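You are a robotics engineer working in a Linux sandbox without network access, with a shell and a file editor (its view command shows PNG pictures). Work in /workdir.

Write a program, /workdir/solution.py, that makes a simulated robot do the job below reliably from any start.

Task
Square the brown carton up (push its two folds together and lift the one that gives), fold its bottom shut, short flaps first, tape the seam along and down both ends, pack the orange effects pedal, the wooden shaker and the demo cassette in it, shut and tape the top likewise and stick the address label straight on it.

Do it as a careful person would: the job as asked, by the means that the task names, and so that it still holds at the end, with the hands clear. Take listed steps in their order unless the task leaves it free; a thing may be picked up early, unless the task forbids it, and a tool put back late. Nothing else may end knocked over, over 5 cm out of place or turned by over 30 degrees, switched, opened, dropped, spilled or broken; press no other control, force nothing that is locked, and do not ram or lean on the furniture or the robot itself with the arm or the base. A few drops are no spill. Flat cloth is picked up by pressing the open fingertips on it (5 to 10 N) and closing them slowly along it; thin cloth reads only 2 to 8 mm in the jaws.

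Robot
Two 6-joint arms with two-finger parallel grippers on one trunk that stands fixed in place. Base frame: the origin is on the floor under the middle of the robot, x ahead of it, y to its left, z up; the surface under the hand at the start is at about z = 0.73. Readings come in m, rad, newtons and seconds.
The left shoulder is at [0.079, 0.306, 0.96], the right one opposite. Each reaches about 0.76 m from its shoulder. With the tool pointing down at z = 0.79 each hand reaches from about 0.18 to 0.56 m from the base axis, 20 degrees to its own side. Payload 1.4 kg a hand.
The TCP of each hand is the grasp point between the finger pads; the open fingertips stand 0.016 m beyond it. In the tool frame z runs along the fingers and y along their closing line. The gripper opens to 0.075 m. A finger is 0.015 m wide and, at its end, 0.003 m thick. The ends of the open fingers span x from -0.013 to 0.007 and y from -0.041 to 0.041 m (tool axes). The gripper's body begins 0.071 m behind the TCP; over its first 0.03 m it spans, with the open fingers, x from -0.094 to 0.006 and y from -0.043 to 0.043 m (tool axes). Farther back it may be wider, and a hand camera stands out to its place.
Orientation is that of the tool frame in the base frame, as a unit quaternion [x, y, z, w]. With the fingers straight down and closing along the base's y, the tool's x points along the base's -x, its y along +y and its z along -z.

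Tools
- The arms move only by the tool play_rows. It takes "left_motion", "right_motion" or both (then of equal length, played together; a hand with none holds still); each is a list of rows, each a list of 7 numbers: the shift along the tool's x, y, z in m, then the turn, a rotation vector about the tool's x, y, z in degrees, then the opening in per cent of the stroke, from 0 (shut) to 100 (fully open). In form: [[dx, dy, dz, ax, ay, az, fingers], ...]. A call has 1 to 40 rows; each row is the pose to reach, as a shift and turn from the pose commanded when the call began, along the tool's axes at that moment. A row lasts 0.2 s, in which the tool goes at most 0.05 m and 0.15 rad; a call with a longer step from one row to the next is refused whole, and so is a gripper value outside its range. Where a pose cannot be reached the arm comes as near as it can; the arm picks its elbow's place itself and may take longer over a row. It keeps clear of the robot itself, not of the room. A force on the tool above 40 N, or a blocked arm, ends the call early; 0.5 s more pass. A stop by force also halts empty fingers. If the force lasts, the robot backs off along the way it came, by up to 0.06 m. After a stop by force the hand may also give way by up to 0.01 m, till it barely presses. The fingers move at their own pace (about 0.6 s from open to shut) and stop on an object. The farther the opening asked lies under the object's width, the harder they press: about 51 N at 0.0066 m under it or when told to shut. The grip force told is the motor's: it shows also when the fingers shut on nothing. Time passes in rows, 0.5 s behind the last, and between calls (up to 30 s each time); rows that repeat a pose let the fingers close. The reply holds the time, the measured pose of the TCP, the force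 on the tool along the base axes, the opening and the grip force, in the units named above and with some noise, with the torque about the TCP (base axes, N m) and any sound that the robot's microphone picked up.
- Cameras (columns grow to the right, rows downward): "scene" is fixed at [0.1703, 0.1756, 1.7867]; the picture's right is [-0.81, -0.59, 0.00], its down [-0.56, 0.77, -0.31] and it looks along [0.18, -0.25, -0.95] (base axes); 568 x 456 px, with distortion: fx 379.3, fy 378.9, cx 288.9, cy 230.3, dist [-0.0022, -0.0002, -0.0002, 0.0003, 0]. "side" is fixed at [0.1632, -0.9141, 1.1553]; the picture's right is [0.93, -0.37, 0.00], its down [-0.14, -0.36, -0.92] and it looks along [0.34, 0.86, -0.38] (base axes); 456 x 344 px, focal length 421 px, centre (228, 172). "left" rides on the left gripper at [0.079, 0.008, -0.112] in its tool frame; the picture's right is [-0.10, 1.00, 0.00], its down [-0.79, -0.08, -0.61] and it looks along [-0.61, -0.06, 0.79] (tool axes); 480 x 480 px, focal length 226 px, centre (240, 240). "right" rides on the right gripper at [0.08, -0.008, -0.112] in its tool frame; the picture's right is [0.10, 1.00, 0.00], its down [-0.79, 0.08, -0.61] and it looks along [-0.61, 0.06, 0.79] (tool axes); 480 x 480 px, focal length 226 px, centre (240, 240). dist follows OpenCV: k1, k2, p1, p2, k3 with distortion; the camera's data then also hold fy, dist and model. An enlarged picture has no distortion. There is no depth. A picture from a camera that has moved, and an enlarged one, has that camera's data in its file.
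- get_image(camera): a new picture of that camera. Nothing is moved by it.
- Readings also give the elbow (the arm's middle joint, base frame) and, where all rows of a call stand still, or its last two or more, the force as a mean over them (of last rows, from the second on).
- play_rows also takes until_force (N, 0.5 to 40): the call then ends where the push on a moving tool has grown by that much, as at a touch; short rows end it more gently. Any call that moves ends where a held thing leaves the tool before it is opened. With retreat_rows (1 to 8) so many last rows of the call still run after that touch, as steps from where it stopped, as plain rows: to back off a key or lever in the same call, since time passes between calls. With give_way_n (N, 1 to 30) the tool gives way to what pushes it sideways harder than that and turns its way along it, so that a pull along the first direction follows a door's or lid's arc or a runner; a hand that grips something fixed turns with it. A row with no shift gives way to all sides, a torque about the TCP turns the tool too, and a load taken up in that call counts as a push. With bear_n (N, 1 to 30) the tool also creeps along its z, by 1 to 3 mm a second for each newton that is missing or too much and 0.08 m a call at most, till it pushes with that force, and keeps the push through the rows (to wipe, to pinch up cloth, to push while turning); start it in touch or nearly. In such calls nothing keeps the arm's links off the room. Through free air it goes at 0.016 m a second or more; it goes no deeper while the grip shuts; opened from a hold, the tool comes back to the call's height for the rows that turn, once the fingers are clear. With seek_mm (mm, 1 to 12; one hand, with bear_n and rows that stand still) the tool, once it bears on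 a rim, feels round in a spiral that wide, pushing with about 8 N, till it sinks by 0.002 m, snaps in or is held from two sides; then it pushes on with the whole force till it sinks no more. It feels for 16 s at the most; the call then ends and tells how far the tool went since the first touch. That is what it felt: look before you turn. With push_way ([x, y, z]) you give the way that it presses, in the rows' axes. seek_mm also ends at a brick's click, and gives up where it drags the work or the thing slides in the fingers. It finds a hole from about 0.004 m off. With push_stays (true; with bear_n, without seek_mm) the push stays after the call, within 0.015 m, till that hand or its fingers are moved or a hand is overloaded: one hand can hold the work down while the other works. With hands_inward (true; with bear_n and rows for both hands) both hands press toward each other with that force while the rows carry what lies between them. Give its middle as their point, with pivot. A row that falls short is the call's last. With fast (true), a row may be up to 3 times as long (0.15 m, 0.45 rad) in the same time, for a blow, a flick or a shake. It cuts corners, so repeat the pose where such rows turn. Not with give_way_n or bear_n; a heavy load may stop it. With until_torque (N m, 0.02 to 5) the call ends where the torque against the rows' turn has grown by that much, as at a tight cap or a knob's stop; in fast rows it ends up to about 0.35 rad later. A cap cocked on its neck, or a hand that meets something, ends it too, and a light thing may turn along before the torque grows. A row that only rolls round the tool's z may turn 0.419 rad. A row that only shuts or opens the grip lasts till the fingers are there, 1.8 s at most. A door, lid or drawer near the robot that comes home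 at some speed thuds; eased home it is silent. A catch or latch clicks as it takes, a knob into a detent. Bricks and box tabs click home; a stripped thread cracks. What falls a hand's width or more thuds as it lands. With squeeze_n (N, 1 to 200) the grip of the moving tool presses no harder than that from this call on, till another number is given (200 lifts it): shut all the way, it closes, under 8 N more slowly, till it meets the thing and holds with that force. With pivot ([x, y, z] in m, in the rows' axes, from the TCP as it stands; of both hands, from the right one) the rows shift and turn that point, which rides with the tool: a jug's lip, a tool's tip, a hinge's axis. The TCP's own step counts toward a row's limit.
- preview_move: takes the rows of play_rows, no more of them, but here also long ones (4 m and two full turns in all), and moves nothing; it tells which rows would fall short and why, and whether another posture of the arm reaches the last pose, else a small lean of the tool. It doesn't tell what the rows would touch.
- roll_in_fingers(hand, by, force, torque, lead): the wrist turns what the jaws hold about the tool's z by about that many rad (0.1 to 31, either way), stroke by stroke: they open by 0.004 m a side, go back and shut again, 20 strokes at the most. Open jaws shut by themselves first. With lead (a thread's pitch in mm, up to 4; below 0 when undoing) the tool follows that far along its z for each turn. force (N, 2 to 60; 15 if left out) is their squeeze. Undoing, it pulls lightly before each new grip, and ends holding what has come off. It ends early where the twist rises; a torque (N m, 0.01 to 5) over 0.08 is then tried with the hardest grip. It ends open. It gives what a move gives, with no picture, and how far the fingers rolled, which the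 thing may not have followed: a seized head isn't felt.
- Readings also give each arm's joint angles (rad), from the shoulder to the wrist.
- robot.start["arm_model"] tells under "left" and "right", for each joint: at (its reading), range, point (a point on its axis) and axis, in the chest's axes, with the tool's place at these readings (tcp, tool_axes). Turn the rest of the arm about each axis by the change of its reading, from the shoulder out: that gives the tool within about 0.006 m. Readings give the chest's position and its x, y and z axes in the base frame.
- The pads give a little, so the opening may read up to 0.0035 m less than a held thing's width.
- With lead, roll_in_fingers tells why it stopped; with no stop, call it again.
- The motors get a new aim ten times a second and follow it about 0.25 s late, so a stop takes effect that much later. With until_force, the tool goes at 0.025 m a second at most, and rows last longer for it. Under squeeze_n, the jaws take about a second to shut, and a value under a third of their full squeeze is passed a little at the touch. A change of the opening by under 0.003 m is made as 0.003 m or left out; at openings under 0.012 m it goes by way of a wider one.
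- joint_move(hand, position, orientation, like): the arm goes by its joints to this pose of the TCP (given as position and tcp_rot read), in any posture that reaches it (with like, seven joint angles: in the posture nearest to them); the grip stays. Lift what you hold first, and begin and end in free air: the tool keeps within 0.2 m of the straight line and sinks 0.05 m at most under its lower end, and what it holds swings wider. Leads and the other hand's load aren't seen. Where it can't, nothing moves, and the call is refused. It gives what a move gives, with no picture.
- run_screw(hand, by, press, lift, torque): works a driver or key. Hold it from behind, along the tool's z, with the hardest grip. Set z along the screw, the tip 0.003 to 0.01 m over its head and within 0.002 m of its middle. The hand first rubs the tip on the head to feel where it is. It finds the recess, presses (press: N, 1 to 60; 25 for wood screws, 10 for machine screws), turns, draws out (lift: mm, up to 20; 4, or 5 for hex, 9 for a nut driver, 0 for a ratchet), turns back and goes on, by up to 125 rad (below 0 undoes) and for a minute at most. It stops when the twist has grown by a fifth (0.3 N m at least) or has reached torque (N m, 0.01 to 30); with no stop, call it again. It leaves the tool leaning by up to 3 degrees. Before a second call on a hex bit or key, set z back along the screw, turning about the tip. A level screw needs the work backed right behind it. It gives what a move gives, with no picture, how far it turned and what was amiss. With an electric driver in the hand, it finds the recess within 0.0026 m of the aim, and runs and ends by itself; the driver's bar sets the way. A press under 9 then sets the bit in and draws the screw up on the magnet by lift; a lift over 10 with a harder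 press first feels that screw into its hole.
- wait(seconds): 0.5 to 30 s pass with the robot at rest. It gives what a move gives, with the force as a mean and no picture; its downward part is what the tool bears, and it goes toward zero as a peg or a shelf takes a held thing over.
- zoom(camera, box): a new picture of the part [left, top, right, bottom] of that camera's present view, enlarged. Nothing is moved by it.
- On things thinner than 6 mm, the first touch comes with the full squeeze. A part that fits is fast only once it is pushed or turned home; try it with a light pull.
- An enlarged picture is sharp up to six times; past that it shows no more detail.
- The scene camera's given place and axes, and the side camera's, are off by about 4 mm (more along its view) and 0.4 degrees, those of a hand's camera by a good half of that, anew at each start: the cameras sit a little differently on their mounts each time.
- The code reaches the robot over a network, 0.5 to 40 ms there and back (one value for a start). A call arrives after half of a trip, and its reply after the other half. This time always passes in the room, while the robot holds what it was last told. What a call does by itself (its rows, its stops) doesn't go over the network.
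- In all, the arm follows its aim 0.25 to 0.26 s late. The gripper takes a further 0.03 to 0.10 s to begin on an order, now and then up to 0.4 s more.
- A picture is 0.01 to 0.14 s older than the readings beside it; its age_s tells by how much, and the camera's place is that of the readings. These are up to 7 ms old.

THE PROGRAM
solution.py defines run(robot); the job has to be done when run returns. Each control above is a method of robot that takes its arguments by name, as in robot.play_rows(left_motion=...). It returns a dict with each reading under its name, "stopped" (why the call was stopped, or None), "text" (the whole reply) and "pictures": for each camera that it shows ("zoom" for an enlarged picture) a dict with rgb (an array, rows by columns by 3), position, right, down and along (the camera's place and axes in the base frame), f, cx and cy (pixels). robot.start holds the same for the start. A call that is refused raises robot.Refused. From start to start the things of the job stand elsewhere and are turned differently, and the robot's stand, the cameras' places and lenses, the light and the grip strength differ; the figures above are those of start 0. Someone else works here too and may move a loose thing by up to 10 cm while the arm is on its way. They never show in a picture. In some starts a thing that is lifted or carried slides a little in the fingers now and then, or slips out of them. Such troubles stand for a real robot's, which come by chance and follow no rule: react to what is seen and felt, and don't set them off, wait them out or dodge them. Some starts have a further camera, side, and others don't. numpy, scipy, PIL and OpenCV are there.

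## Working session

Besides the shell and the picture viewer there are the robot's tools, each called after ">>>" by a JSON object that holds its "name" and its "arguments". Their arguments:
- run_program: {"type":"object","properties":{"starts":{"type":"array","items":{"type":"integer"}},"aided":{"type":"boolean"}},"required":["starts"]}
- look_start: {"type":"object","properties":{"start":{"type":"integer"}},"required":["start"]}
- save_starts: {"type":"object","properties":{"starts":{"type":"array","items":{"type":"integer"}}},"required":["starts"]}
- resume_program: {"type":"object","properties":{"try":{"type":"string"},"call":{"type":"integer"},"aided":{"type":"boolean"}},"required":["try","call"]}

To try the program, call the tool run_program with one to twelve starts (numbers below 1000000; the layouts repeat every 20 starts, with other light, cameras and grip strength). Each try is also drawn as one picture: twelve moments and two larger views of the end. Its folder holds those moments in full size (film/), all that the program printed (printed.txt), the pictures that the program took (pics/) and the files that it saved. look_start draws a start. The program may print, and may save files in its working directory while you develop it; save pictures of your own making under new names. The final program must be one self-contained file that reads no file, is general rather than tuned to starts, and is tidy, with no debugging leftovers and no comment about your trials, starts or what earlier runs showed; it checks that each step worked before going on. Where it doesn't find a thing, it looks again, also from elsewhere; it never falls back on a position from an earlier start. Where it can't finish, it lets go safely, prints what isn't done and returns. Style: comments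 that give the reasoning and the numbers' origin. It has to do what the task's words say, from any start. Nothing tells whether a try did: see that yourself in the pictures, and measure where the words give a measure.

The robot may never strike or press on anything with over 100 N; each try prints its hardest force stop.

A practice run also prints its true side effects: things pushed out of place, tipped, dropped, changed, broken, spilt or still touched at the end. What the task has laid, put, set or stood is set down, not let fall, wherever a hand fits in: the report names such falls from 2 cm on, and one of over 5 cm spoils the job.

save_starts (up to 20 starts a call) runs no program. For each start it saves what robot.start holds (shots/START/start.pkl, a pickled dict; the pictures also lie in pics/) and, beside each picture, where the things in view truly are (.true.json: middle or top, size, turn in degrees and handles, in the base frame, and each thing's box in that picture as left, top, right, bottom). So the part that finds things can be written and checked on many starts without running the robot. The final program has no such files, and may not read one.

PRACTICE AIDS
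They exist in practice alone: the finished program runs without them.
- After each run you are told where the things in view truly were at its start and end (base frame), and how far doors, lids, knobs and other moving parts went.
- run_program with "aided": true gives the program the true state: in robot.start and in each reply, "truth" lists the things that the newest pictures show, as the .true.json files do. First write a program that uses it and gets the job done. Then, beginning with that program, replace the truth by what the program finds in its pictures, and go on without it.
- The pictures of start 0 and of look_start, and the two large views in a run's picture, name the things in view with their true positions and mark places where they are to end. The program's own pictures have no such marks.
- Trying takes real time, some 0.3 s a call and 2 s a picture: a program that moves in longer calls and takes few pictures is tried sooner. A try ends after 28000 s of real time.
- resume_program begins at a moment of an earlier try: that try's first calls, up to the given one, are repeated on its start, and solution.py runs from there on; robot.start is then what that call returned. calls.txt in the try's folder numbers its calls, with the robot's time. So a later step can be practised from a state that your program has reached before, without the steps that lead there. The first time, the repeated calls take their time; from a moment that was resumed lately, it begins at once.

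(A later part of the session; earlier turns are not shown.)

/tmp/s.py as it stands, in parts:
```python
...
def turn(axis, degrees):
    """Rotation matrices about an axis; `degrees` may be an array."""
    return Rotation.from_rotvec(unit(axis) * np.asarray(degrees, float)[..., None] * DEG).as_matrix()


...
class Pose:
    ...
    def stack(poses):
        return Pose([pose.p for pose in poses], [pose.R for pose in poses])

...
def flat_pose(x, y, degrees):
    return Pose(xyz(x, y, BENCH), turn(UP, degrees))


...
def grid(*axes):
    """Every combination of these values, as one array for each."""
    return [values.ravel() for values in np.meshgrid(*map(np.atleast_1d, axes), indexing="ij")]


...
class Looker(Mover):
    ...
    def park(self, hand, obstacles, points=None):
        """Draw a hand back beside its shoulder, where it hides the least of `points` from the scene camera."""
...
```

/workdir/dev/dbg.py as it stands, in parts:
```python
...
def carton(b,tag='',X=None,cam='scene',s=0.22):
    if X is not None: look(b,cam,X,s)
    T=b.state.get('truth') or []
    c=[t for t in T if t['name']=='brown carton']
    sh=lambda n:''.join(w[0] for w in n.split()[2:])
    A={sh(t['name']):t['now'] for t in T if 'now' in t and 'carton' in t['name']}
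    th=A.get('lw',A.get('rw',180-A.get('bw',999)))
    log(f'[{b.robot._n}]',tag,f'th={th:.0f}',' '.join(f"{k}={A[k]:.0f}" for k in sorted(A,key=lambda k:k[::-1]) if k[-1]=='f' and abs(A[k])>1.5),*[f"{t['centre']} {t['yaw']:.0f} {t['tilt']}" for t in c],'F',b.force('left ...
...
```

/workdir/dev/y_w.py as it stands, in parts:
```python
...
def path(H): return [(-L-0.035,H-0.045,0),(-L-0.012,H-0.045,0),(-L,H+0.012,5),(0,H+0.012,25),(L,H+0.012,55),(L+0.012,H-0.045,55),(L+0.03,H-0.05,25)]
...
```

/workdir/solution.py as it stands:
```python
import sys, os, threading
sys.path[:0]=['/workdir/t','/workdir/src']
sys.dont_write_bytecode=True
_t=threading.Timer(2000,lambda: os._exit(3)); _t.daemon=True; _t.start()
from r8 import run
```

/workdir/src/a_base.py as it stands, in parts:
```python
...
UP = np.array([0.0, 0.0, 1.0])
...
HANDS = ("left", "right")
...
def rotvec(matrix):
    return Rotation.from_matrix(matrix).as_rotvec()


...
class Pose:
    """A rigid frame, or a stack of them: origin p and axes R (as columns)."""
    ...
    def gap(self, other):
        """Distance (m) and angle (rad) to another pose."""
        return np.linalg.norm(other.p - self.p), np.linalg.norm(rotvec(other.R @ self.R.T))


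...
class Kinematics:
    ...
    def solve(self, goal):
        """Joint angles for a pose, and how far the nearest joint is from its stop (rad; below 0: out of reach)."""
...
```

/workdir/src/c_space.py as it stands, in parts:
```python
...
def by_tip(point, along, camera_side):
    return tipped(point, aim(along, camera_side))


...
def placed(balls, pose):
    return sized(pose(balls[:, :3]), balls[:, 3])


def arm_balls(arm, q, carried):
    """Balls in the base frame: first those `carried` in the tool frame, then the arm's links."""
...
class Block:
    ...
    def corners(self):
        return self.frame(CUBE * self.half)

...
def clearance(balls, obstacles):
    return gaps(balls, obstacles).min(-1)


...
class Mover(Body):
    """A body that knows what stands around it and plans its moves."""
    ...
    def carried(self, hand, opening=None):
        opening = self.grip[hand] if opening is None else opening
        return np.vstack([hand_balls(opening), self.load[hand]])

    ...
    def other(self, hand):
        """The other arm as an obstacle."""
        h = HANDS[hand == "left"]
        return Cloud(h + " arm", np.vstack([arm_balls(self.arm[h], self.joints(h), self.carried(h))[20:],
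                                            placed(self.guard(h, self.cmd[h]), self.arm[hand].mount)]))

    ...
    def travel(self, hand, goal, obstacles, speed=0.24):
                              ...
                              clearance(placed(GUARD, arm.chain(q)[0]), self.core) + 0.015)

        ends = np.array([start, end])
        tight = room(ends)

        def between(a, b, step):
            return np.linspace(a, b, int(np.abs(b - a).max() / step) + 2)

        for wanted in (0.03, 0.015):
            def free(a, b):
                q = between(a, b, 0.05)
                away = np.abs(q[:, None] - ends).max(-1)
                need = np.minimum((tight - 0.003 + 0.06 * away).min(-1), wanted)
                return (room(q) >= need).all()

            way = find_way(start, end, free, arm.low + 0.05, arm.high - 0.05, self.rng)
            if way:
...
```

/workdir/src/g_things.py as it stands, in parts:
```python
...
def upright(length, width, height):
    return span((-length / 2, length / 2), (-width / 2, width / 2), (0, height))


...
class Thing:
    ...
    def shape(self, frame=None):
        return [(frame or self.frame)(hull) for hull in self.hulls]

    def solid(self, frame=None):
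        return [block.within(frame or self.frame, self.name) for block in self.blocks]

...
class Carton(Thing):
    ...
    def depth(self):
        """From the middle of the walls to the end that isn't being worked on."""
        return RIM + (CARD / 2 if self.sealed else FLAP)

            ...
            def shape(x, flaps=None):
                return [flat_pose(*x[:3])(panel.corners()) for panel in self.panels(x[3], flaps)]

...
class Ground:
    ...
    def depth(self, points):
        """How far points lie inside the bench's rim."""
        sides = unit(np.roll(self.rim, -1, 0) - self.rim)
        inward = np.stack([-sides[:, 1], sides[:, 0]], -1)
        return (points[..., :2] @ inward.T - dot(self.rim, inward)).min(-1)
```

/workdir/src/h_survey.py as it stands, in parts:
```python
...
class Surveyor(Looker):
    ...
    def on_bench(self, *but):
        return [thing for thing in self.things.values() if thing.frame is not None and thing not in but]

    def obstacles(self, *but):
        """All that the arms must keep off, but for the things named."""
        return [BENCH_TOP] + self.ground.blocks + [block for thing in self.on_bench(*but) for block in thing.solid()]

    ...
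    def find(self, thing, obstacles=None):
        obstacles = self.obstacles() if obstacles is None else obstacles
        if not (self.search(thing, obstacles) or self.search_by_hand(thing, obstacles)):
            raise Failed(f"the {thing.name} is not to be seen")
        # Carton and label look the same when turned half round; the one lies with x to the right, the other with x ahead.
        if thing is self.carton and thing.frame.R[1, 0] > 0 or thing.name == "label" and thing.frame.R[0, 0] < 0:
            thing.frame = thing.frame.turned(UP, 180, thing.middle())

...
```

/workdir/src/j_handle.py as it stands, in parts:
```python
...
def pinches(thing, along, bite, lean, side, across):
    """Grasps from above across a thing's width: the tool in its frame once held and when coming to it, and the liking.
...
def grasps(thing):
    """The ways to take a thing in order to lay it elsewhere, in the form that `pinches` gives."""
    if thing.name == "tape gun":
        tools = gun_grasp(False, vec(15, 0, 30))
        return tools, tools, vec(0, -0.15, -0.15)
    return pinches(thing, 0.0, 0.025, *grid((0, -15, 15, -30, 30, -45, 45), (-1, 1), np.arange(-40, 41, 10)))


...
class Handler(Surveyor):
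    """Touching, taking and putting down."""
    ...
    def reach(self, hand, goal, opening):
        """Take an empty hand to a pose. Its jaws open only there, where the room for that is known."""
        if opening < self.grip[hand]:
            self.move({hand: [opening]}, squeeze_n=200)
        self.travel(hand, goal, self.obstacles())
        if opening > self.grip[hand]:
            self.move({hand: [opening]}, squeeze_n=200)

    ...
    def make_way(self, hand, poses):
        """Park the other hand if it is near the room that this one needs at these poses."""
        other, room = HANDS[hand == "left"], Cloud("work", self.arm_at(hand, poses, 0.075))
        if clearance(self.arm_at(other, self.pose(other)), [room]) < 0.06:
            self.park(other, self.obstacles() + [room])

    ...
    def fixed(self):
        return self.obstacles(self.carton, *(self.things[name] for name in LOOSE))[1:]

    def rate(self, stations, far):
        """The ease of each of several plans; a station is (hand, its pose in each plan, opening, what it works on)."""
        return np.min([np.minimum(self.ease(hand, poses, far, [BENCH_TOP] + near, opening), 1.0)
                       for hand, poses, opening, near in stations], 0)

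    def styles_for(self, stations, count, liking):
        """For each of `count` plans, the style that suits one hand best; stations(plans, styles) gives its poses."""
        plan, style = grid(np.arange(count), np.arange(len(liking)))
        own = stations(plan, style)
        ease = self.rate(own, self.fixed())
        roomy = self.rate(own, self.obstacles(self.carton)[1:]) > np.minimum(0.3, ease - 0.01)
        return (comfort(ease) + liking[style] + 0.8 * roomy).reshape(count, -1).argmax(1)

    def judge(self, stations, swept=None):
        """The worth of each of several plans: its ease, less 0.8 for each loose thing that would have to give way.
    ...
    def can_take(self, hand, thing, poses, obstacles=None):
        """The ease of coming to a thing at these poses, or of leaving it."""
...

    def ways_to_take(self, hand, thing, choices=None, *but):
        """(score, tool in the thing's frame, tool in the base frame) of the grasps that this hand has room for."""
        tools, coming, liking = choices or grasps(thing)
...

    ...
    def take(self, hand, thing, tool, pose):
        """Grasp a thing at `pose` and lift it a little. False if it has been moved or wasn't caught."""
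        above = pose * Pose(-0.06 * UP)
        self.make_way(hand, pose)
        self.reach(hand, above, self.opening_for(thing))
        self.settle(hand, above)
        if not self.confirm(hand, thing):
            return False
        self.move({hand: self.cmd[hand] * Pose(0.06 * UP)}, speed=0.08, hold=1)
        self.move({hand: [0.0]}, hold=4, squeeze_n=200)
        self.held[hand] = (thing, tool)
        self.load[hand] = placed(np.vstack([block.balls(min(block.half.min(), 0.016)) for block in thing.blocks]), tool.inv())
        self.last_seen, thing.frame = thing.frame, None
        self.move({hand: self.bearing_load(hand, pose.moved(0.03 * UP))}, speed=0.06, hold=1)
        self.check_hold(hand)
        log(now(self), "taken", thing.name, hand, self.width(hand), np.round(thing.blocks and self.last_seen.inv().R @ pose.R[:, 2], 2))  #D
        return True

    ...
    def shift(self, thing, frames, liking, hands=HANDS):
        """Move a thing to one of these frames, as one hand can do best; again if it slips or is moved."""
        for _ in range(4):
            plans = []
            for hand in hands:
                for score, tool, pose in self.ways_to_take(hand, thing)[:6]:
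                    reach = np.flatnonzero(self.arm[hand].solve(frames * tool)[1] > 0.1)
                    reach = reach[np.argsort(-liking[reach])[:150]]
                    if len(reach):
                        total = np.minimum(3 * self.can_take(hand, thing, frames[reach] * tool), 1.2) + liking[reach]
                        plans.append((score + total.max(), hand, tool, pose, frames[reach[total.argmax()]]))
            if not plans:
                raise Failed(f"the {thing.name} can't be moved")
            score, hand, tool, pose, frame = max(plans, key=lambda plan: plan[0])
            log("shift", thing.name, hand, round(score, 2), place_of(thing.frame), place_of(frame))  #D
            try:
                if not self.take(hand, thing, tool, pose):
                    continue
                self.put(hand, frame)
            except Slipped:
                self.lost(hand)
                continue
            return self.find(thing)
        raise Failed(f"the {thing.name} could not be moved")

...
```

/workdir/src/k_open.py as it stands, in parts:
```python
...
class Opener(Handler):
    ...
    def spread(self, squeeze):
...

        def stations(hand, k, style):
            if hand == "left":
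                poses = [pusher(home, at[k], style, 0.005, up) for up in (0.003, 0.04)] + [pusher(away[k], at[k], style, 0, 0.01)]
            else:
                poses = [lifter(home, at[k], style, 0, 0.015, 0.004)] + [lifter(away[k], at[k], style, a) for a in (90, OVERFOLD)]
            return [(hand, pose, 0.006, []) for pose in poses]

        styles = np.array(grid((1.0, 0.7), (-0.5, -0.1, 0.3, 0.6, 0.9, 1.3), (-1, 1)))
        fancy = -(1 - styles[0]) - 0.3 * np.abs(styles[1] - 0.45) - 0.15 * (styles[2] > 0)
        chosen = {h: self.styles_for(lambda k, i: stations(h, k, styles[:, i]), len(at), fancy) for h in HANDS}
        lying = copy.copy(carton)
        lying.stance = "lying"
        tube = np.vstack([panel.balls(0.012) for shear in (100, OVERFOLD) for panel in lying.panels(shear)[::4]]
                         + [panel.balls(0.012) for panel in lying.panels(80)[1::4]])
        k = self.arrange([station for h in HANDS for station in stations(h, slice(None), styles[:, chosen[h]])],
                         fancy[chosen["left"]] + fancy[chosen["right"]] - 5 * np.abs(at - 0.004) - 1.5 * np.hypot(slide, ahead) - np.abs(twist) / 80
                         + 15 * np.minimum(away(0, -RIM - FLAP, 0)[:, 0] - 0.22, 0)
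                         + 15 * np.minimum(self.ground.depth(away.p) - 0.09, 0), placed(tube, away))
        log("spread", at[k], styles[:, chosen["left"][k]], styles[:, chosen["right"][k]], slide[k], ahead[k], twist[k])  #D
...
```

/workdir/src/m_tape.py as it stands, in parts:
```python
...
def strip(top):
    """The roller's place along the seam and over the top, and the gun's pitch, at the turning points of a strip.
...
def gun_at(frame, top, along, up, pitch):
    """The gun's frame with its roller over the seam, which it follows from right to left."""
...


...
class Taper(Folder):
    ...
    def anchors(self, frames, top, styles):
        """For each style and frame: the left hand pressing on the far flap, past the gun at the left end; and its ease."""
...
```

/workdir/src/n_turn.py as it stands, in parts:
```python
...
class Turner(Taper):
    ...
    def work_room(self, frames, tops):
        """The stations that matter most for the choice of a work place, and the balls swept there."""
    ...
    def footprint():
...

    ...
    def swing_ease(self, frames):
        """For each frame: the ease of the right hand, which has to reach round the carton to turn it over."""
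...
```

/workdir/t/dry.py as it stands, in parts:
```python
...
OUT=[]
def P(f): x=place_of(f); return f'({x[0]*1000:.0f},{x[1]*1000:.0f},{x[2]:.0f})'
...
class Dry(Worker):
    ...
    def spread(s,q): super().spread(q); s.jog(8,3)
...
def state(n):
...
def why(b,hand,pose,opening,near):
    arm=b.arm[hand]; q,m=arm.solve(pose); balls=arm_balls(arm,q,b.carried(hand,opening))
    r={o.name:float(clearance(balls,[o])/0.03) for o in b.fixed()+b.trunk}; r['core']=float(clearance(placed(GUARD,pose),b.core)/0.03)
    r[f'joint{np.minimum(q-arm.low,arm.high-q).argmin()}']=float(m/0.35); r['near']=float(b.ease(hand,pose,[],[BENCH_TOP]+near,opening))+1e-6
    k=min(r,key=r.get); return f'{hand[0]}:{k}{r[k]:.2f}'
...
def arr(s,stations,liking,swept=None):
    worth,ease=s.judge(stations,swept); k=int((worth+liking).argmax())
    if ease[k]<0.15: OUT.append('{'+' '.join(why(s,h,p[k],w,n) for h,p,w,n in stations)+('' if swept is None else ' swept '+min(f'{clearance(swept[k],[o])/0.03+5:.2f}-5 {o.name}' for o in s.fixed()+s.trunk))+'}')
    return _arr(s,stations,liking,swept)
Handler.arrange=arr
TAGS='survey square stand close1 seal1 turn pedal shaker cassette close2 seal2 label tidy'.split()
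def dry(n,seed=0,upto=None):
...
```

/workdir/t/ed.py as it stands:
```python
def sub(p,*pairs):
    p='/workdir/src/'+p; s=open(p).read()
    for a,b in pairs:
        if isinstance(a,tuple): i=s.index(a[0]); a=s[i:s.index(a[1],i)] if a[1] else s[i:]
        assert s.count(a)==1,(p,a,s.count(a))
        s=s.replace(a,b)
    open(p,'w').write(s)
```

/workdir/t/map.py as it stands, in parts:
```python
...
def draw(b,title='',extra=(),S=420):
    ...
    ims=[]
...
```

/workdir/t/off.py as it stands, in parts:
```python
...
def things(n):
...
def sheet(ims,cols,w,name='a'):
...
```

```bash
cd /workdir/t && python3 - <<'EOF'
from ed import sub
sub('a_base.py',("return np.linalg.norm(other.p - self.p), np.linalg.norm(rotvec(other.R @ self.R.T))","return np.linalg.norm(other.p - self.p, axis=-1), np.linalg.norm(rotvec(other.R @ self.R.T), axis=-1)"))
s=open('dry.py').read()
s=s.replace("TAGS='survey",'''_tv=Mover.travel
def tv(s,hand,goal,obstacles,speed=0.24):
    try: return _tv(s,hand,goal,obstacles,speed)
    except Failed:
        for p in (s.cmd[hand],goal):
            q,m=s.arm[hand].solve(p); B=arm_balls(s.arm[hand],q,s.carried(hand))
            r=sorted((round(1000*float(clearance(B,[o]))),o.name) for o in list(obstacles)+s.trunk+[s.other(hand)])
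            OUT.append(f'<{np.round(q,1)} m{m:.2f} {r[:2]} core {1000*clearance(placed(GUARD,p),s.core):.0f}>')
        raise
Mover.travel=tv
TAGS='survey''')
s=s.replace("' swept '+min(f'{clearance(swept[k],[o])/0.03+5:.2f}-5 {o.name}' for o in s.fixed()+s.trunk))","' swept '+str(min((round(float(clearance(swept[k],[o]))/0.03,2),o.name) for o in s.fixed()+s.trunk)))")
open('dry.py','w').write(s)
EOF
grep -n "def rotvec" -A4 ../src/a_base.py; timeout 300 python3 dry.py 2 11 6;  cat > p16.py <<'EOF'
from dry import *
b=state(16); t=b.things['shaker']; tools,coming,lk=grasps(t); b.carton.frame=None
for h in HANDS:
    e=b.can_take(h,t,t.frame*coming)
    for k in np.argsort(-e)[:3]: print(h,round(e[k],2),np.round((t.frame*coming)[k].R[:,2],2),why(b,h,(t.frame*coming)[k],0.068,[]),why(b,h,(t.frame*coming)[k]*Pose(-0.06*UP),0.068,[]))
print(P(t.frame),b.core[0].corners().max(0),b.trunk[0].corners().max(0),b.trunk[0].corners().min(0))
EOF
python3 p16.py
```

```text
49:def rotvec(matrix):
50-    return Rotation.from_matrix(matrix).as_rotvec()
51-
52-
53-def sin(degrees):
11:0 BAD 22s |square {l:label0.12 l:label0.95 l:core0.53 r:core0.59 r:joint30.27 r:joint31.45 swept (0.81, 'label')} [arr 0.12] ssette:r3.42->(300,120,-15) spread0.09,0.08,24 <[-0.2 -0.6  2.4  0.3  1.4  1. ] m0.63 [(33, 'pedestal'), (63, 'right arm')] core 100> <[ 0.7  0.6  2.1 -0.2  1.2  0.6] m0.97 [(-37, 'right arm'), (27, 'carton')] core 50> FAILED reach travel tv travel: no free way for the left arm @(322,-176,-111)
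6:0 BAD 13s |square {l:label0.04 l:label0.78 l:label0.31 r:core0.19 r:pedestal1.56 r:pedestal1.47 swept (-0.09, 'label')} [arr -0.44] FAILED spread spread arr arrange: there is no room for the hands @(387,-151,-118)
2:0 BAD 76s |square  pedal:l3.0->(280,220,60) pe gun:r3.26->(260,-480,-90) spread0.03,0.0,0 |stand [arr 0.19] @(420,-240,-58) |close1 [arr 0.16] |turn @(409,-245,-58) |pedal <[1.1 1.3 0.6 1.1 1.6 0.1] m0.07 [(10, 'left arm'), (26, 'shaker')] core 37> <[ 0.   0.4  1.4  1.3  1.5 -0.5] m0.24 [(17, 'carton'), (44, 'pedestal')] core 100> FAILED hold_over travel tv travel: no free way for the right arm @(409,-245,-58)
left -0.23 [-0.3  -0.5  -0.81] l:core-0.23 l:core0.37
left -0.25 [-0.33 -0.26 -0.91] l:core-0.25 l:core0.44
left -0.27 [-0.24 -0.71 -0.66] l:core-0.27 l:core0.21
right -0.23 [-0.3   0.5  -0.81] r:core-0.23 r:core0.37
right -0.25 [-0.33  0.26 -0.91] r:core-0.25 r:core0.44
right -0.27 [-0.24  0.71 -0.66] r:core-0.27 r:core0.22
(200,24,90) [0.1379 0.4    0.8429] [0.1299 0.38   0.9049] [-0.1001 -0.38    0.8749]
```

```bash
cd /workdir/t && cat > /tmp/e2.py <<'EOF'
import sys; sys.path.insert(0,'/workdir/t')
from ed import sub
sub('j_handle.py',("""    return pinches(thing, 0.0, 0.025, *grid((0, -15, 15, -30, 30, -45, 45), (-1, 1), np.arange(-40, 41, 10)))
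""","""    held, coming, liking = pinches(thing, 0.0, 0.025, *grid((0, -15, 15, -30, 30, -45, 45), (-1, 1), np.arange(-40, 41, 10)))
    # The jaws may also come askew: shutting turns a light thing into line.
    k, askew = grid(np.arange(len(liking)), (0, -30, 30))
    return held[k], Pose(R=turn(UP, askew)) * coming[k], liking[k] - np.abs(askew) / 40
"""),
("""            return self.find(thing)
""","""            self.park(hand, self.obstacles(), np.vstack(thing.shape()))
            return self.find(thing)
"""),
("self.make_way(hand, pose)\n        self.reach(hand, above","self.make_way(hand, Pose.stack([pose, above]))\n        self.reach(hand, above"),
("self.ways_to_take(hand, thing)[:6]","self.ways_to_take(hand, thing)[:8]"))
sub('c_space.py',("for wanted in (0.03, 0.015):","for wanted in (0.03, 0.015, 0.006):"))
EOF
python3 /tmp/e2.py; cat > p16.py <<'EOF'
from dry import *
import dry
def arr(s,stations,liking,swept=None):
    worth,ease=s.judge(stations,swept); k=int((worth+liking).argmax())
    print(k,ease[k],worth[k],[float(s.rate([st],s.fixed())[k]) for st in stations],clearance(swept,s.fixed()+s.trunk)[k]/.03)
    E=np.array([s.rate([st],s.fixed()) for st in stations]+[clearance(swept,s.fixed()+s.trunk)/.03])
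    G=np.array(grid((-0.022, 0.004, 0.03), (0.0, 0.03, 0.06, 0.09), (-0.04, 0.0, 0.04, 0.08), (-12, 0, 12, 24)))
    for k in np.argsort(-E.min(0))[:6]: print(G[:,k],np.round(E[:,k],2),round(liking[k],2))
    print([(t.name,P(t.frame)) for t in s.on_bench()])
    raise SystemExit
Handler.arrange=arr
b=state(6); b.spread(16)
EOF
python3 p16.py
```

```text
69 -0.4371352853076404 -1.7485411412305616 [-0.4371352853076404, 0.2707939550559634, -0.2605537123587237, 0.19477997664631386, 1.0, 1.0] -0.0852369426813032
[  0.03   0.06   0.08 -12.  ] [-0.36  0.18  0.67  0.68  1.    1.    0.76] -1.45
[  0.03   0.09   0.08 -12.  ] [-0.36  0.18  0.67  0.68  1.    1.    0.97] -1.48
[  0.03   0.03   0.08 -12.  ] [-0.36  0.18  0.67  0.68  1.    1.    0.1 ] -1.43
[ -0.022   0.     -0.04  -12.   ] [-0.41  0.3  -0.4   0.55  1.    1.   -0.22] -1.36
[-0.022  0.     0.08   0.   ] [-0.41  0.3  -0.31  0.55  0.74  1.   -0.1 ] -1.27
[-0.022  0.    -0.04   0.   ] [-0.41  0.3   0.02  0.55  1.    1.   -0.1 ] -1.21
[('carton', '(387,-151,-118)'), ('effects pedal', '(283,42,154)'), ('cassette', '(560,-264,89)'), ('tape gun', '(434,-485,20)'), ('label', '(473,95,-29)'), ('shaker', '(301,172,39)')]
```

```bash
cd /workdir/t && sed -i 's/r={o.name:float(clearance(balls,\[o\])\/0.03) for o in b.fixed()+b.trunk}/r={f"{o.name}.{i}:":float(clearance(balls,[o])\/0.03) for i,o in enumerate(b.fixed()+b.trunk)}/' dry.py; cat > p16.py <<'EOF'
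from dry import *
b=state(6); home=b.carton.frame
for at in (-0.04,-0.022,0.03):
  for out in (1.0,0.7,0.5):
    for cam in (-1,1):
        print(at,out,cam,*[why(b,'left',home*by_tip(xyz(-0.113,at,0.003),xyz(out,f,-1),xyz(0,cam,0)),0.006,[])[2:] for f in (-0.5,-0.1,0.3,0.6,0.9,1.3)])
EOF
python3 p16.py
```

```text
-0.04 1.0 -1 joint3-1.73 label.3:-0.80 label.3:-0.92 label.3:-0.89 label.3:-0.79 label.3:-0.63
-0.04 1.0 1 joint5-2.17 joint5-2.92 joint5-2.35 joint5-1.76 joint5-1.34 joint5-1.00
-0.04 0.7 -1 joint3-1.83 label.3:-0.45 label.3:-0.47 label.3:-0.50 label.3:-0.36 label.3:-0.31
-0.04 0.7 1 joint5-2.51 joint5-3.03 joint5-2.27 joint5-1.81 joint5-1.49 joint5-1.25
-0.04 0.5 -1 joint3-1.92 label.3:-0.06 label.3:-0.00 label.3:0.02 label.3:0.06 label.3:0.15
-0.04 0.5 1 joint5-2.80 joint5-2.85 joint5-2.23 joint5-1.87 joint5-1.64 joint5-1.49
-0.022 1.0 -1 joint3-1.99 joint3-0.96 label.3:-0.93 label.3:-0.91 label.3:-0.82 label.3:-0.86
-0.022 1.0 1 joint5-2.17 joint5-2.92 joint5-2.35 joint5-1.77 joint5-1.35 joint5-1.02
-0.022 0.7 -1 joint3-2.09 joint3-0.96 label.3:-0.47 label.3:-0.51 label.3:-0.41 label.3:-0.36
-0.022 0.7 1 joint5-2.50 joint5-3.04 joint5-2.29 joint5-1.83 joint5-1.51 joint5-1.28
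-0.022 0.5 -1 joint3-2.18 joint3-1.00 label.3:-0.02 label.3:0.01 label.3:0.00 label.3:0.08
-0.022 0.5 1 joint5-2.79 joint5-2.86 joint5-2.25 joint5-1.90 joint5-1.67 joint5-1.52
0.03 1.0 -1 joint3-2.73 joint3-1.70 label.3:-0.84 label.3:-0.96 label.3:-0.87 label.3:-0.86
0.03 1.0 1 joint5-2.17 joint5-2.92 joint5-2.37 joint5-1.80 joint5-1.39 joint5-1.06
0.03 0.7 -1 joint3-2.83 joint3-1.71 label.3:-0.48 label.3:-0.51 label.3:-0.46 label.3:-0.36
0.03 0.7 1 joint5-2.49 joint5-3.06 joint5-2.33 joint5-1.87 joint5-1.57 joint5-1.33
0.03 0.5 -1 joint3-2.92 joint3-1.74 label.3:-0.06 label.3:-0.03 label.3:-0.04 label.3:0.06
0.03 0.5 1 joint5-2.76 joint5-2.90 joint5-2.31 joint5-1.96 joint5-1.74 joint5-1.59
```

```bash
cd /workdir/t && cat > /tmp/e2.py <<'EOF'
import sys; sys.path.insert(0,'/workdir/t')
from ed import sub
sub('k_open.py',("styles = np.array(grid((1.0, 0.7), (-0.5","styles = np.array(grid((1.0, 0.7, 0.4), (-0.5"),
("""        chosen = {h: self.styles_for(lambda k, i: stations(h, k, styles[:, i]), len(at), fancy) for h in HANDS}
""","""        flat_enough = {"left": 0, "right": -9 * (styles[0] < 0.7)}  # the right fingers have to get under their fold
        chosen = {h: self.styles_for(lambda k, i: stations(h, k, styles[:, i]), len(at), fancy + flat_enough[h]) for h in HANDS}
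"""))
EOF
python3 /tmp/e2.py; (timeout 1500 python3 dry.py 6 2 11 16 0 1 3 4 5 7 9 10 15 17 > /tmp/d1.txt 2>&1 &) ; cat > p16.py <<'EOF'
from dry import *
from map import draw
b=state(12); tops=(FIRST_TOP,SECOND_TOP)
G=grid(np.arange(0.3, 0.56, 0.02), np.arange(-0.3, 0.1, 0.02), np.arange(-100, -45, 6))
frames=flat_pose(*G)
st,sw=b.work_room(frames,tops)
E=np.array([b.rate([s],b.fixed()) for s in st]+[clearance(sw,b.fixed()+b.trunk)/.03])
d=b.ground.depth(frames(b.footprint().corners()[::2]*0.8)).min(-1)
e=E.min(0)+15*np.minimum(d,0)
o=np.argsort(-e)[:8]
S=b.swing_ease(frames[o])
for k,s in zip(o,S):
    j=E[:,k].argmin(); print(P(frames[k]),round(e[k],2),round(d[k],3),j,why(b,st[j][0],st[j][1][k],st[j][2],[]) if j<len(st) else 'swept','swing',round(s,2))
k=o[0]; im=draw(b,'',[(frames[k](upright(.217,.157,.1).corners()),(200,0,200))]+[(blk.corners(),(255,100,100)) for p in strip(FIRST_TOP)[::3] for blk in b.things['tape gun'].solid(gun_at(frames[k],FIRST_TOP,*p))],S=700)
sheet([im,np.array(Image.open('/workdir/shots/12/pics/000_scene.png').convert('RGB'))],2,750)
EOF
python3 p16.py
```

```text
(500,-40,-64) 0.97 0.126 18 swept swing 1.0
(460,-80,-70) 0.96 0.123 3 r:joint40.96 swing 1.0
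(460,-60,-70) 0.94 0.109 3 r:joint40.94 swing 1.0
(480,-40,-64) 0.91 0.112 3 r:mast.7:0.91 swing 1.0
(480,-60,-64) 0.91 0.126 3 r:mast.7:0.91 swing 1.0
(440,-100,-70) 0.82 0.123 3 r:mast.7:0.82 swing 1.0
(480,-60,-70) 0.82 0.123 3 r:joint40.82 swing 1.0
(460,-100,-76) 0.82 0.135 3 r:joint40.82 swing 1.0
```

View /workdir/v/a.png

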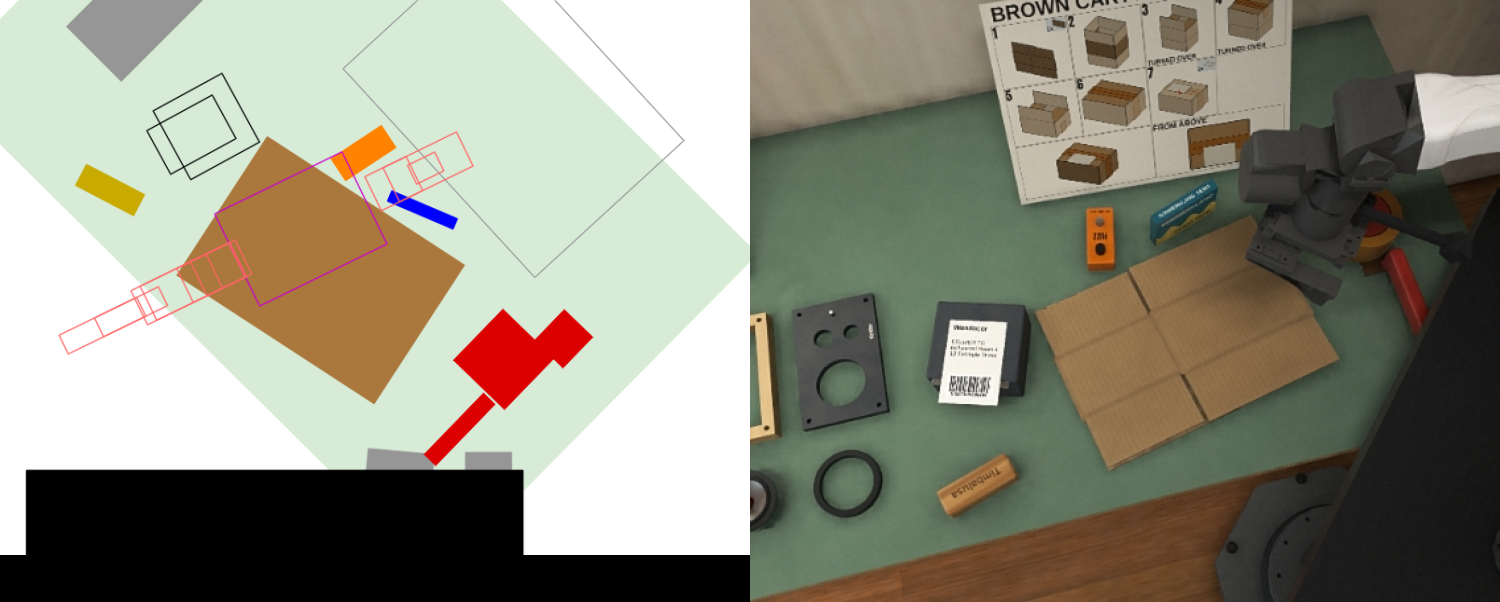

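```bash
cd /workdir/t && cat > p16.py <<'EOF'
from dry import *
b=state(12); tops=(FIRST_TOP,SECOND_TOP)
frames=flat_pose(*grid(np.arange(0.38, 0.56, 0.02), np.arange(-0.2, 0.03, 0.02), np.arange(-82, -40, 6)))
st,sw=b.work_room(frames,tops)
e=np.array([b.rate([s],b.fixed()) for s in st]+[clearance(sw,b.fixed()+b.trunk)/.03]).min(0)
frames,e=frames[e>0.2],e[e>0.2]; print(len(e))
styles = np.array(grid((0.03, 0.06, 0.085), np.arange(-75, 16, 15), (45, 65), np.arange(-90, 31, 30)))
A=[b.anchors(frames,t,styles)[1] for t in tops]
S=b.swing_ease(frames)
t=np.min([e,A[0].max(0),A[1].max(0),S],0)
for k in np.argsort(-t)[:10]: print(P(frames[k]),np.round([e[k],A[0][:,k].max(),A[1][:,k].max(),S[k]],2),styles[:,A[0][:,k].argmax()],styles[:,A[1][:,k].argmax()])
EOF
timeout 500 python3 p16.py; cat /tmp/d1.txt
```

```text
137
(460,-100,-52) [0.25 0.57 0.78 0.37] [  0.06 -45.    65.   -30.  ] [  0.06 -45.    65.   -60.  ]
(440,-120,-58) [0.24 0.09 0.39 1.  ] [  0.06 -30.    65.   -60.  ] [  0.085 -45.     65.    -60.   ]
(500,-40,-46) [ 0.5   0.42  0.78 -0.11] [  0.03 -30.    65.   -30.  ] [  0.06 -45.    65.   -60.  ]
(480,-80,-52) [ 0.29  0.26  0.51 -0.13] [  0.06 -45.    65.     0.  ] [  0.06 -45.    65.   -30.  ]
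(480,-60,-52) [ 0.44 -0.09  0.31 -0.2 ] [  0.06 -30.    65.     0.  ] [  0.06 -45.    65.   -30.  ]
(440,-100,-58) [ 0.24 -0.27  0.15  1.  ] [  0.06 -30.    65.     0.  ] [  0.06 -45.    65.   -30.  ]
(460,-100,-58) [ 0.32 -0.28 -0.08  0.94] [  0.06 -30.    65.     0.  ] [  0.085 -45.     65.    -60.   ]
(500,-20,-46) [ 0.41  0.12  0.62 -0.28] [  0.06 -30.    65.   -30.  ] [  0.06 -45.    65.   -30.  ]
(480,-60,-46) [ 0.23  0.71  0.89 -0.32] [  0.06 -45.    65.   -30.  ] [  0.03 -45.    65.   -60.  ]
(500,-60,-52) [ 0.32 -0.08  0.12 -0.36] [  0.06 -30.    65.     0.  ] [  0.085 -45.     65.    -60.   ]
```

```bash
sleep 420; cat /tmp/d1.txt | cut -c1-420
```

```text
2:0 ok 100s |square  pedal:l3.0->(280,220,60) pe gun:r3.26->(260,-480,-90) spread0.03,0.0,0 |stand [arr 0.19] @(420,-240,-58) |close1 [arr 0.16] |turn @(409,-245,-58) |shaker shaker:l3.86->(320,160,-90) |tidy pe gun:r2.72->(474,-451,-3)
6:0 ok 105s |square [arr 0.19] spread0.03,0.0,0 |stand @(400,-200,-62) |turn drag->(400,-200,-62) @(400,-200,-62) |cassette uncover3.49/2.55/1.0 drag->(360,-130,-60) |close2 drag->(440,-200,-54)
11:0 BAD 44s |square ssette:r3.42->(300,120,-15) spread0.09,0.04,12 |stand {r:core-0.12 r:core-0.04 r:pedestal.8:0.04 r:joint51.14 r:joint30.64 r:joint30.16 swept (1.36, 'sign')} [arr -0.12] FAILED stand_up stand_up arr arrange: there is no room for the hands @(327,-274,-99)
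   !! out of reach ['right'] -0.43
   !! out of reach ['right'] -0.37
16:0 ok 103s |square ssette:r4.4->(540,-180,-75) pe gun:r2.4->(360,-660,-45) spread0.09,0.0,0 |stand @(380,-260,-66) |seal1 pe gun:r3.94->(340,-660,15) |turn drag->(420,-260,-58) @(420,-260,-58) |shaker uncover0.69/-0.47/1.0 drag->(420,-280,-60) shaker:l1.44->(280,-20,60) |close2 drag->(420,-260,-58) |tidy pe gun:r3.0->(368,-578,11)
0:0 ok 81s |square pe gun:r2.65->(520,-640,-15) spread0.03,0.0,0 |stand @(420,-220,-58) |seal1 pe gun:r3.56->(480,-560,45) |turn @(409,-225,-58) |tidy pe gun:r2.96->(508,-523,7)
1:0 ok 78s |square spread0.06,0.0,0 |stand @(440,-200,-58) |seal1 pe gun:r3.97->(480,-500,45) |turn @(429,-205,-58) |pedal  pedal:l3.09->(440,100,45) |cassette ssette:r1.52->(360,60,-45) |tidy pe gun:r3.0->(490,-501,4)
3:0 ok 77s |square pe gun:r4.24->(540,-560,30) spread0.06,0.0,0 |stand @(440,-220,-58) |turn @(429,-225,-58) |shaker shaker:r2.94->(420,20,-45) |tidy pe gun:r2.85->(468,-513,13)
5:0 ok 69s |square spread0.03,-0.04,0 |stand @(440,-200,-58) |close1 [arr 0.16] |seal1 pe gun:r3.48->(560,-460,45) |turn @(429,-205,-58) |shaker shaker:l3.8->(420,100,60) |tidy pe gun:r2.85->(523,-468,9)
   !! out of reach ['left'] -0.1
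4:0 ok 86s |square spread0.06,0.0,0 |stand @(400,-160,-62) |close1 drag->(440,-180,-54) |seal1 pe gun:r3.94->(460,-420,45) |turn drag->(420,-140,-54) @(420,-140,-54) |pedal  pedal:l3.37->(400,140,60) |shaker shaker:l3.64->(320,180,75) |cassette ssette:l1.18->(320,40,45) |tidy pe gun:r3.0->(440,-419,15)
7:0 ok 79s |square pe gun:r2.42->(560,-600,15) spread0.09,0.0,0 |stand @(420,-240,-58) |close1 [arr 0.16] |seal1 pe gun:r3.42->(500,-540,45) |turn @(409,-245,-58) |tidy pe gun:r2.86->(423,-554,-5)
9:0 ok 91s |square spread0.06,0.0,0 |stand @(400,-240,-62) |seal1 pe gun:r3.97->(420,-580,30) |turn drag->(400,-220,-62) @(400,-220,-62) |pedal  pedal:r1.8->(540,-400,75) |cassette uncover3.48/2.55/1.0 drag->(340,-280,-60) |close2 drag->(440,-200,-54) |tidy pe gun:r3.0->(425,-571,9)
```

```bash
cd /workdir; cat /tmp/d1.txt | tail -60; wc src/*; cat go.sh tr.sh
```

```text
2:0 ok 100s |square  pedal:l3.0->(280,220,60) pe gun:r3.26->(260,-480,-90) spread0.03,0.0,0 |stand [arr 0.19] @(420,-240,-58) |close1 [arr 0.16] |turn @(409,-245,-58) |shaker shaker:l3.86->(320,160,-90) |tidy pe gun:r2.72->(474,-451,-3)
6:0 ok 105s |square [arr 0.19] spread0.03,0.0,0 |stand @(400,-200,-62) |turn drag->(400,-200,-62) @(400,-200,-62) |cassette uncover3.49/2.55/1.0 drag->(360,-130,-60) |close2 drag->(440,-200,-54)
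11:0 BAD 44s |square ssette:r3.42->(300,120,-15) spread0.09,0.04,12 |stand {r:core-0.12 r:core-0.04 r:pedestal.8:0.04 r:joint51.14 r:joint30.64 r:joint30.16 swept (1.36, 'sign')} [arr -0.12] FAILED stand_up stand_up arr arrange: there is no room for the hands @(327,-274,-99)
   !! out of reach ['right'] -0.43
   !! out of reach ['right'] -0.37
16:0 ok 103s |square ssette:r4.4->(540,-180,-75) pe gun:r2.4->(360,-660,-45) spread0.09,0.0,0 |stand @(380,-260,-66) |seal1 pe gun:r3.94->(340,-660,15) |turn drag->(420,-260,-58) @(420,-260,-58) |shaker uncover0.69/-0.47/1.0 drag->(420,-280,-60) shaker:l1.44->(280,-20,60) |close2 drag->(420,-260,-58) |tidy pe gun:r3.0->(368,-578,11)
0:0 ok 81s |square pe gun:r2.65->(520,-640,-15) spread0.03,0.0,0 |stand @(420,-220,-58) |seal1 pe gun:r3.56->(480,-560,45) |turn @(409,-225,-58) |tidy pe gun:r2.96->(508,-523,7)
1:0 ok 78s |square spread0.06,0.0,0 |stand @(440,-200,-58) |seal1 pe gun:r3.97->(480,-500,45) |turn @(429,-205,-58) |pedal  pedal:l3.09->(440,100,45) |cassette ssette:r1.52->(360,60,-45) |tidy pe gun:r3.0->(490,-501,4)
3:0 ok 77s |square pe gun:r4.24->(540,-560,30) spread0.06,0.0,0 |stand @(440,-220,-58) |turn @(429,-225,-58) |shaker shaker:r2.94->(420,20,-45) |tidy pe gun:r2.85->(468,-513,13)
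5:0 ok 69s |square spread0.03,-0.04,0 |stand @(440,-200,-58) |close1 [arr 0.16] |seal1 pe gun:r3.48->(560,-460,45) |turn @(429,-205,-58) |shaker shaker:l3.8->(420,100,60) |tidy pe gun:r2.85->(523,-468,9)
   !! out of reach ['left'] -0.1
4:0 ok 86s |square spread0.06,0.0,0 |stand @(400,-160,-62) |close1 drag->(440,-180,-54) |seal1 pe gun:r3.94->(460,-420,45) |turn drag->(420,-140,-54) @(420,-140,-54) |pedal  pedal:l3.37->(400,140,60) |shaker shaker:l3.64->(320,180,75) |cassette ssette:l1.18->(320,40,45) |tidy pe gun:r3.0->(440,-419,15)
7:0 ok 79s |square pe gun:r2.42->(560,-600,15) spread0.09,0.0,0 |stand @(420,-240,-58) |close1 [arr 0.16] |seal1 pe gun:r3.42->(500,-540,45) |turn @(409,-245,-58) |tidy pe gun:r2.86->(423,-554,-5)
9:0 ok 91s |square spread0.06,0.0,0 |stand @(400,-240,-62) |seal1 pe gun:r3.97->(420,-580,30) |turn drag->(400,-220,-62) @(400,-220,-62) |pedal  pedal:r1.8->(540,-400,75) |cassette uncover3.48/2.55/1.0 drag->(340,-280,-60) |close2 drag->(440,-200,-54) |tidy pe gun:r3.0->(425,-571,9)
     6     66    368 src/HEAD.txt
   216   1105   8613 src/a_base.py
   155    892   7279 src/b_body.py
   263   1608  12501 src/c_space.py
   107    754   5695 src/d_sight.py
    14    138    945 src/e_sizes.py
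   168   1121   9465 src/f_look.py
   282   1886  16030 src/g_things.py
   148    870   8010 src/h_survey.py
   341   2247  18492 src/j_handle.py
   174   1385  10985 src/k_open.py
   224   1721  13848 src/l_fold.py
   248   1809  14444 src/m_tape.py
   139    969   8002 src/n_turn.py
    78    479   4732 src/o_pack.py
    92    637   5572 src/p_label.py
    79    351   3449 src/q_job.py
  2734  18038 148430 total
#!/bin/bash
# go.sh module [seconds] : make solution.py a stub that runs t/<module>.run, with a watchdog
cat > /workdir/solution.py <<EOT
import sys, os, threading
sys.path[:0]=['/workdir/t','/workdir/src']
sys.dont_write_bytecode=True
_t=threading.Timer(${2:-1500},lambda: os._exit(3)); _t.daemon=True; _t.start()
from $1 import run
EOT
#!/bin/bash
# tr.sh [run]: marks and each distinct trouble (with the functions it came from)
n=${1:-$(ls -d /workdir/runs/*/ | sort | tail -1 | xargs basename | cut -c1-3)}
for d in /workdir/runs/${n}_*; do echo "== $(basename $d): $(awk '{printf "%s:%s ",$1,$2}' $d/marks.txt 2>/dev/null)"
awk '/^\[[0-9]+ t=/{c=$1} /^TROUBLE/{f=""} /^  File/{f=f" "$NF} /^[A-Za-z_.]*(Failed|Slipped|Error|Refused|Exception)/{n=split(f,a," "); print "  ",c,a[n-2],a[n-1],a[n],substr($0,1,110); f=""}' $d/log.txt | awk '{k=$0; sub(/^ *\[[0-9]+/,"",k); if(!(k in s)){s[k]=1; print}}' | head -${2:-4}; done
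```

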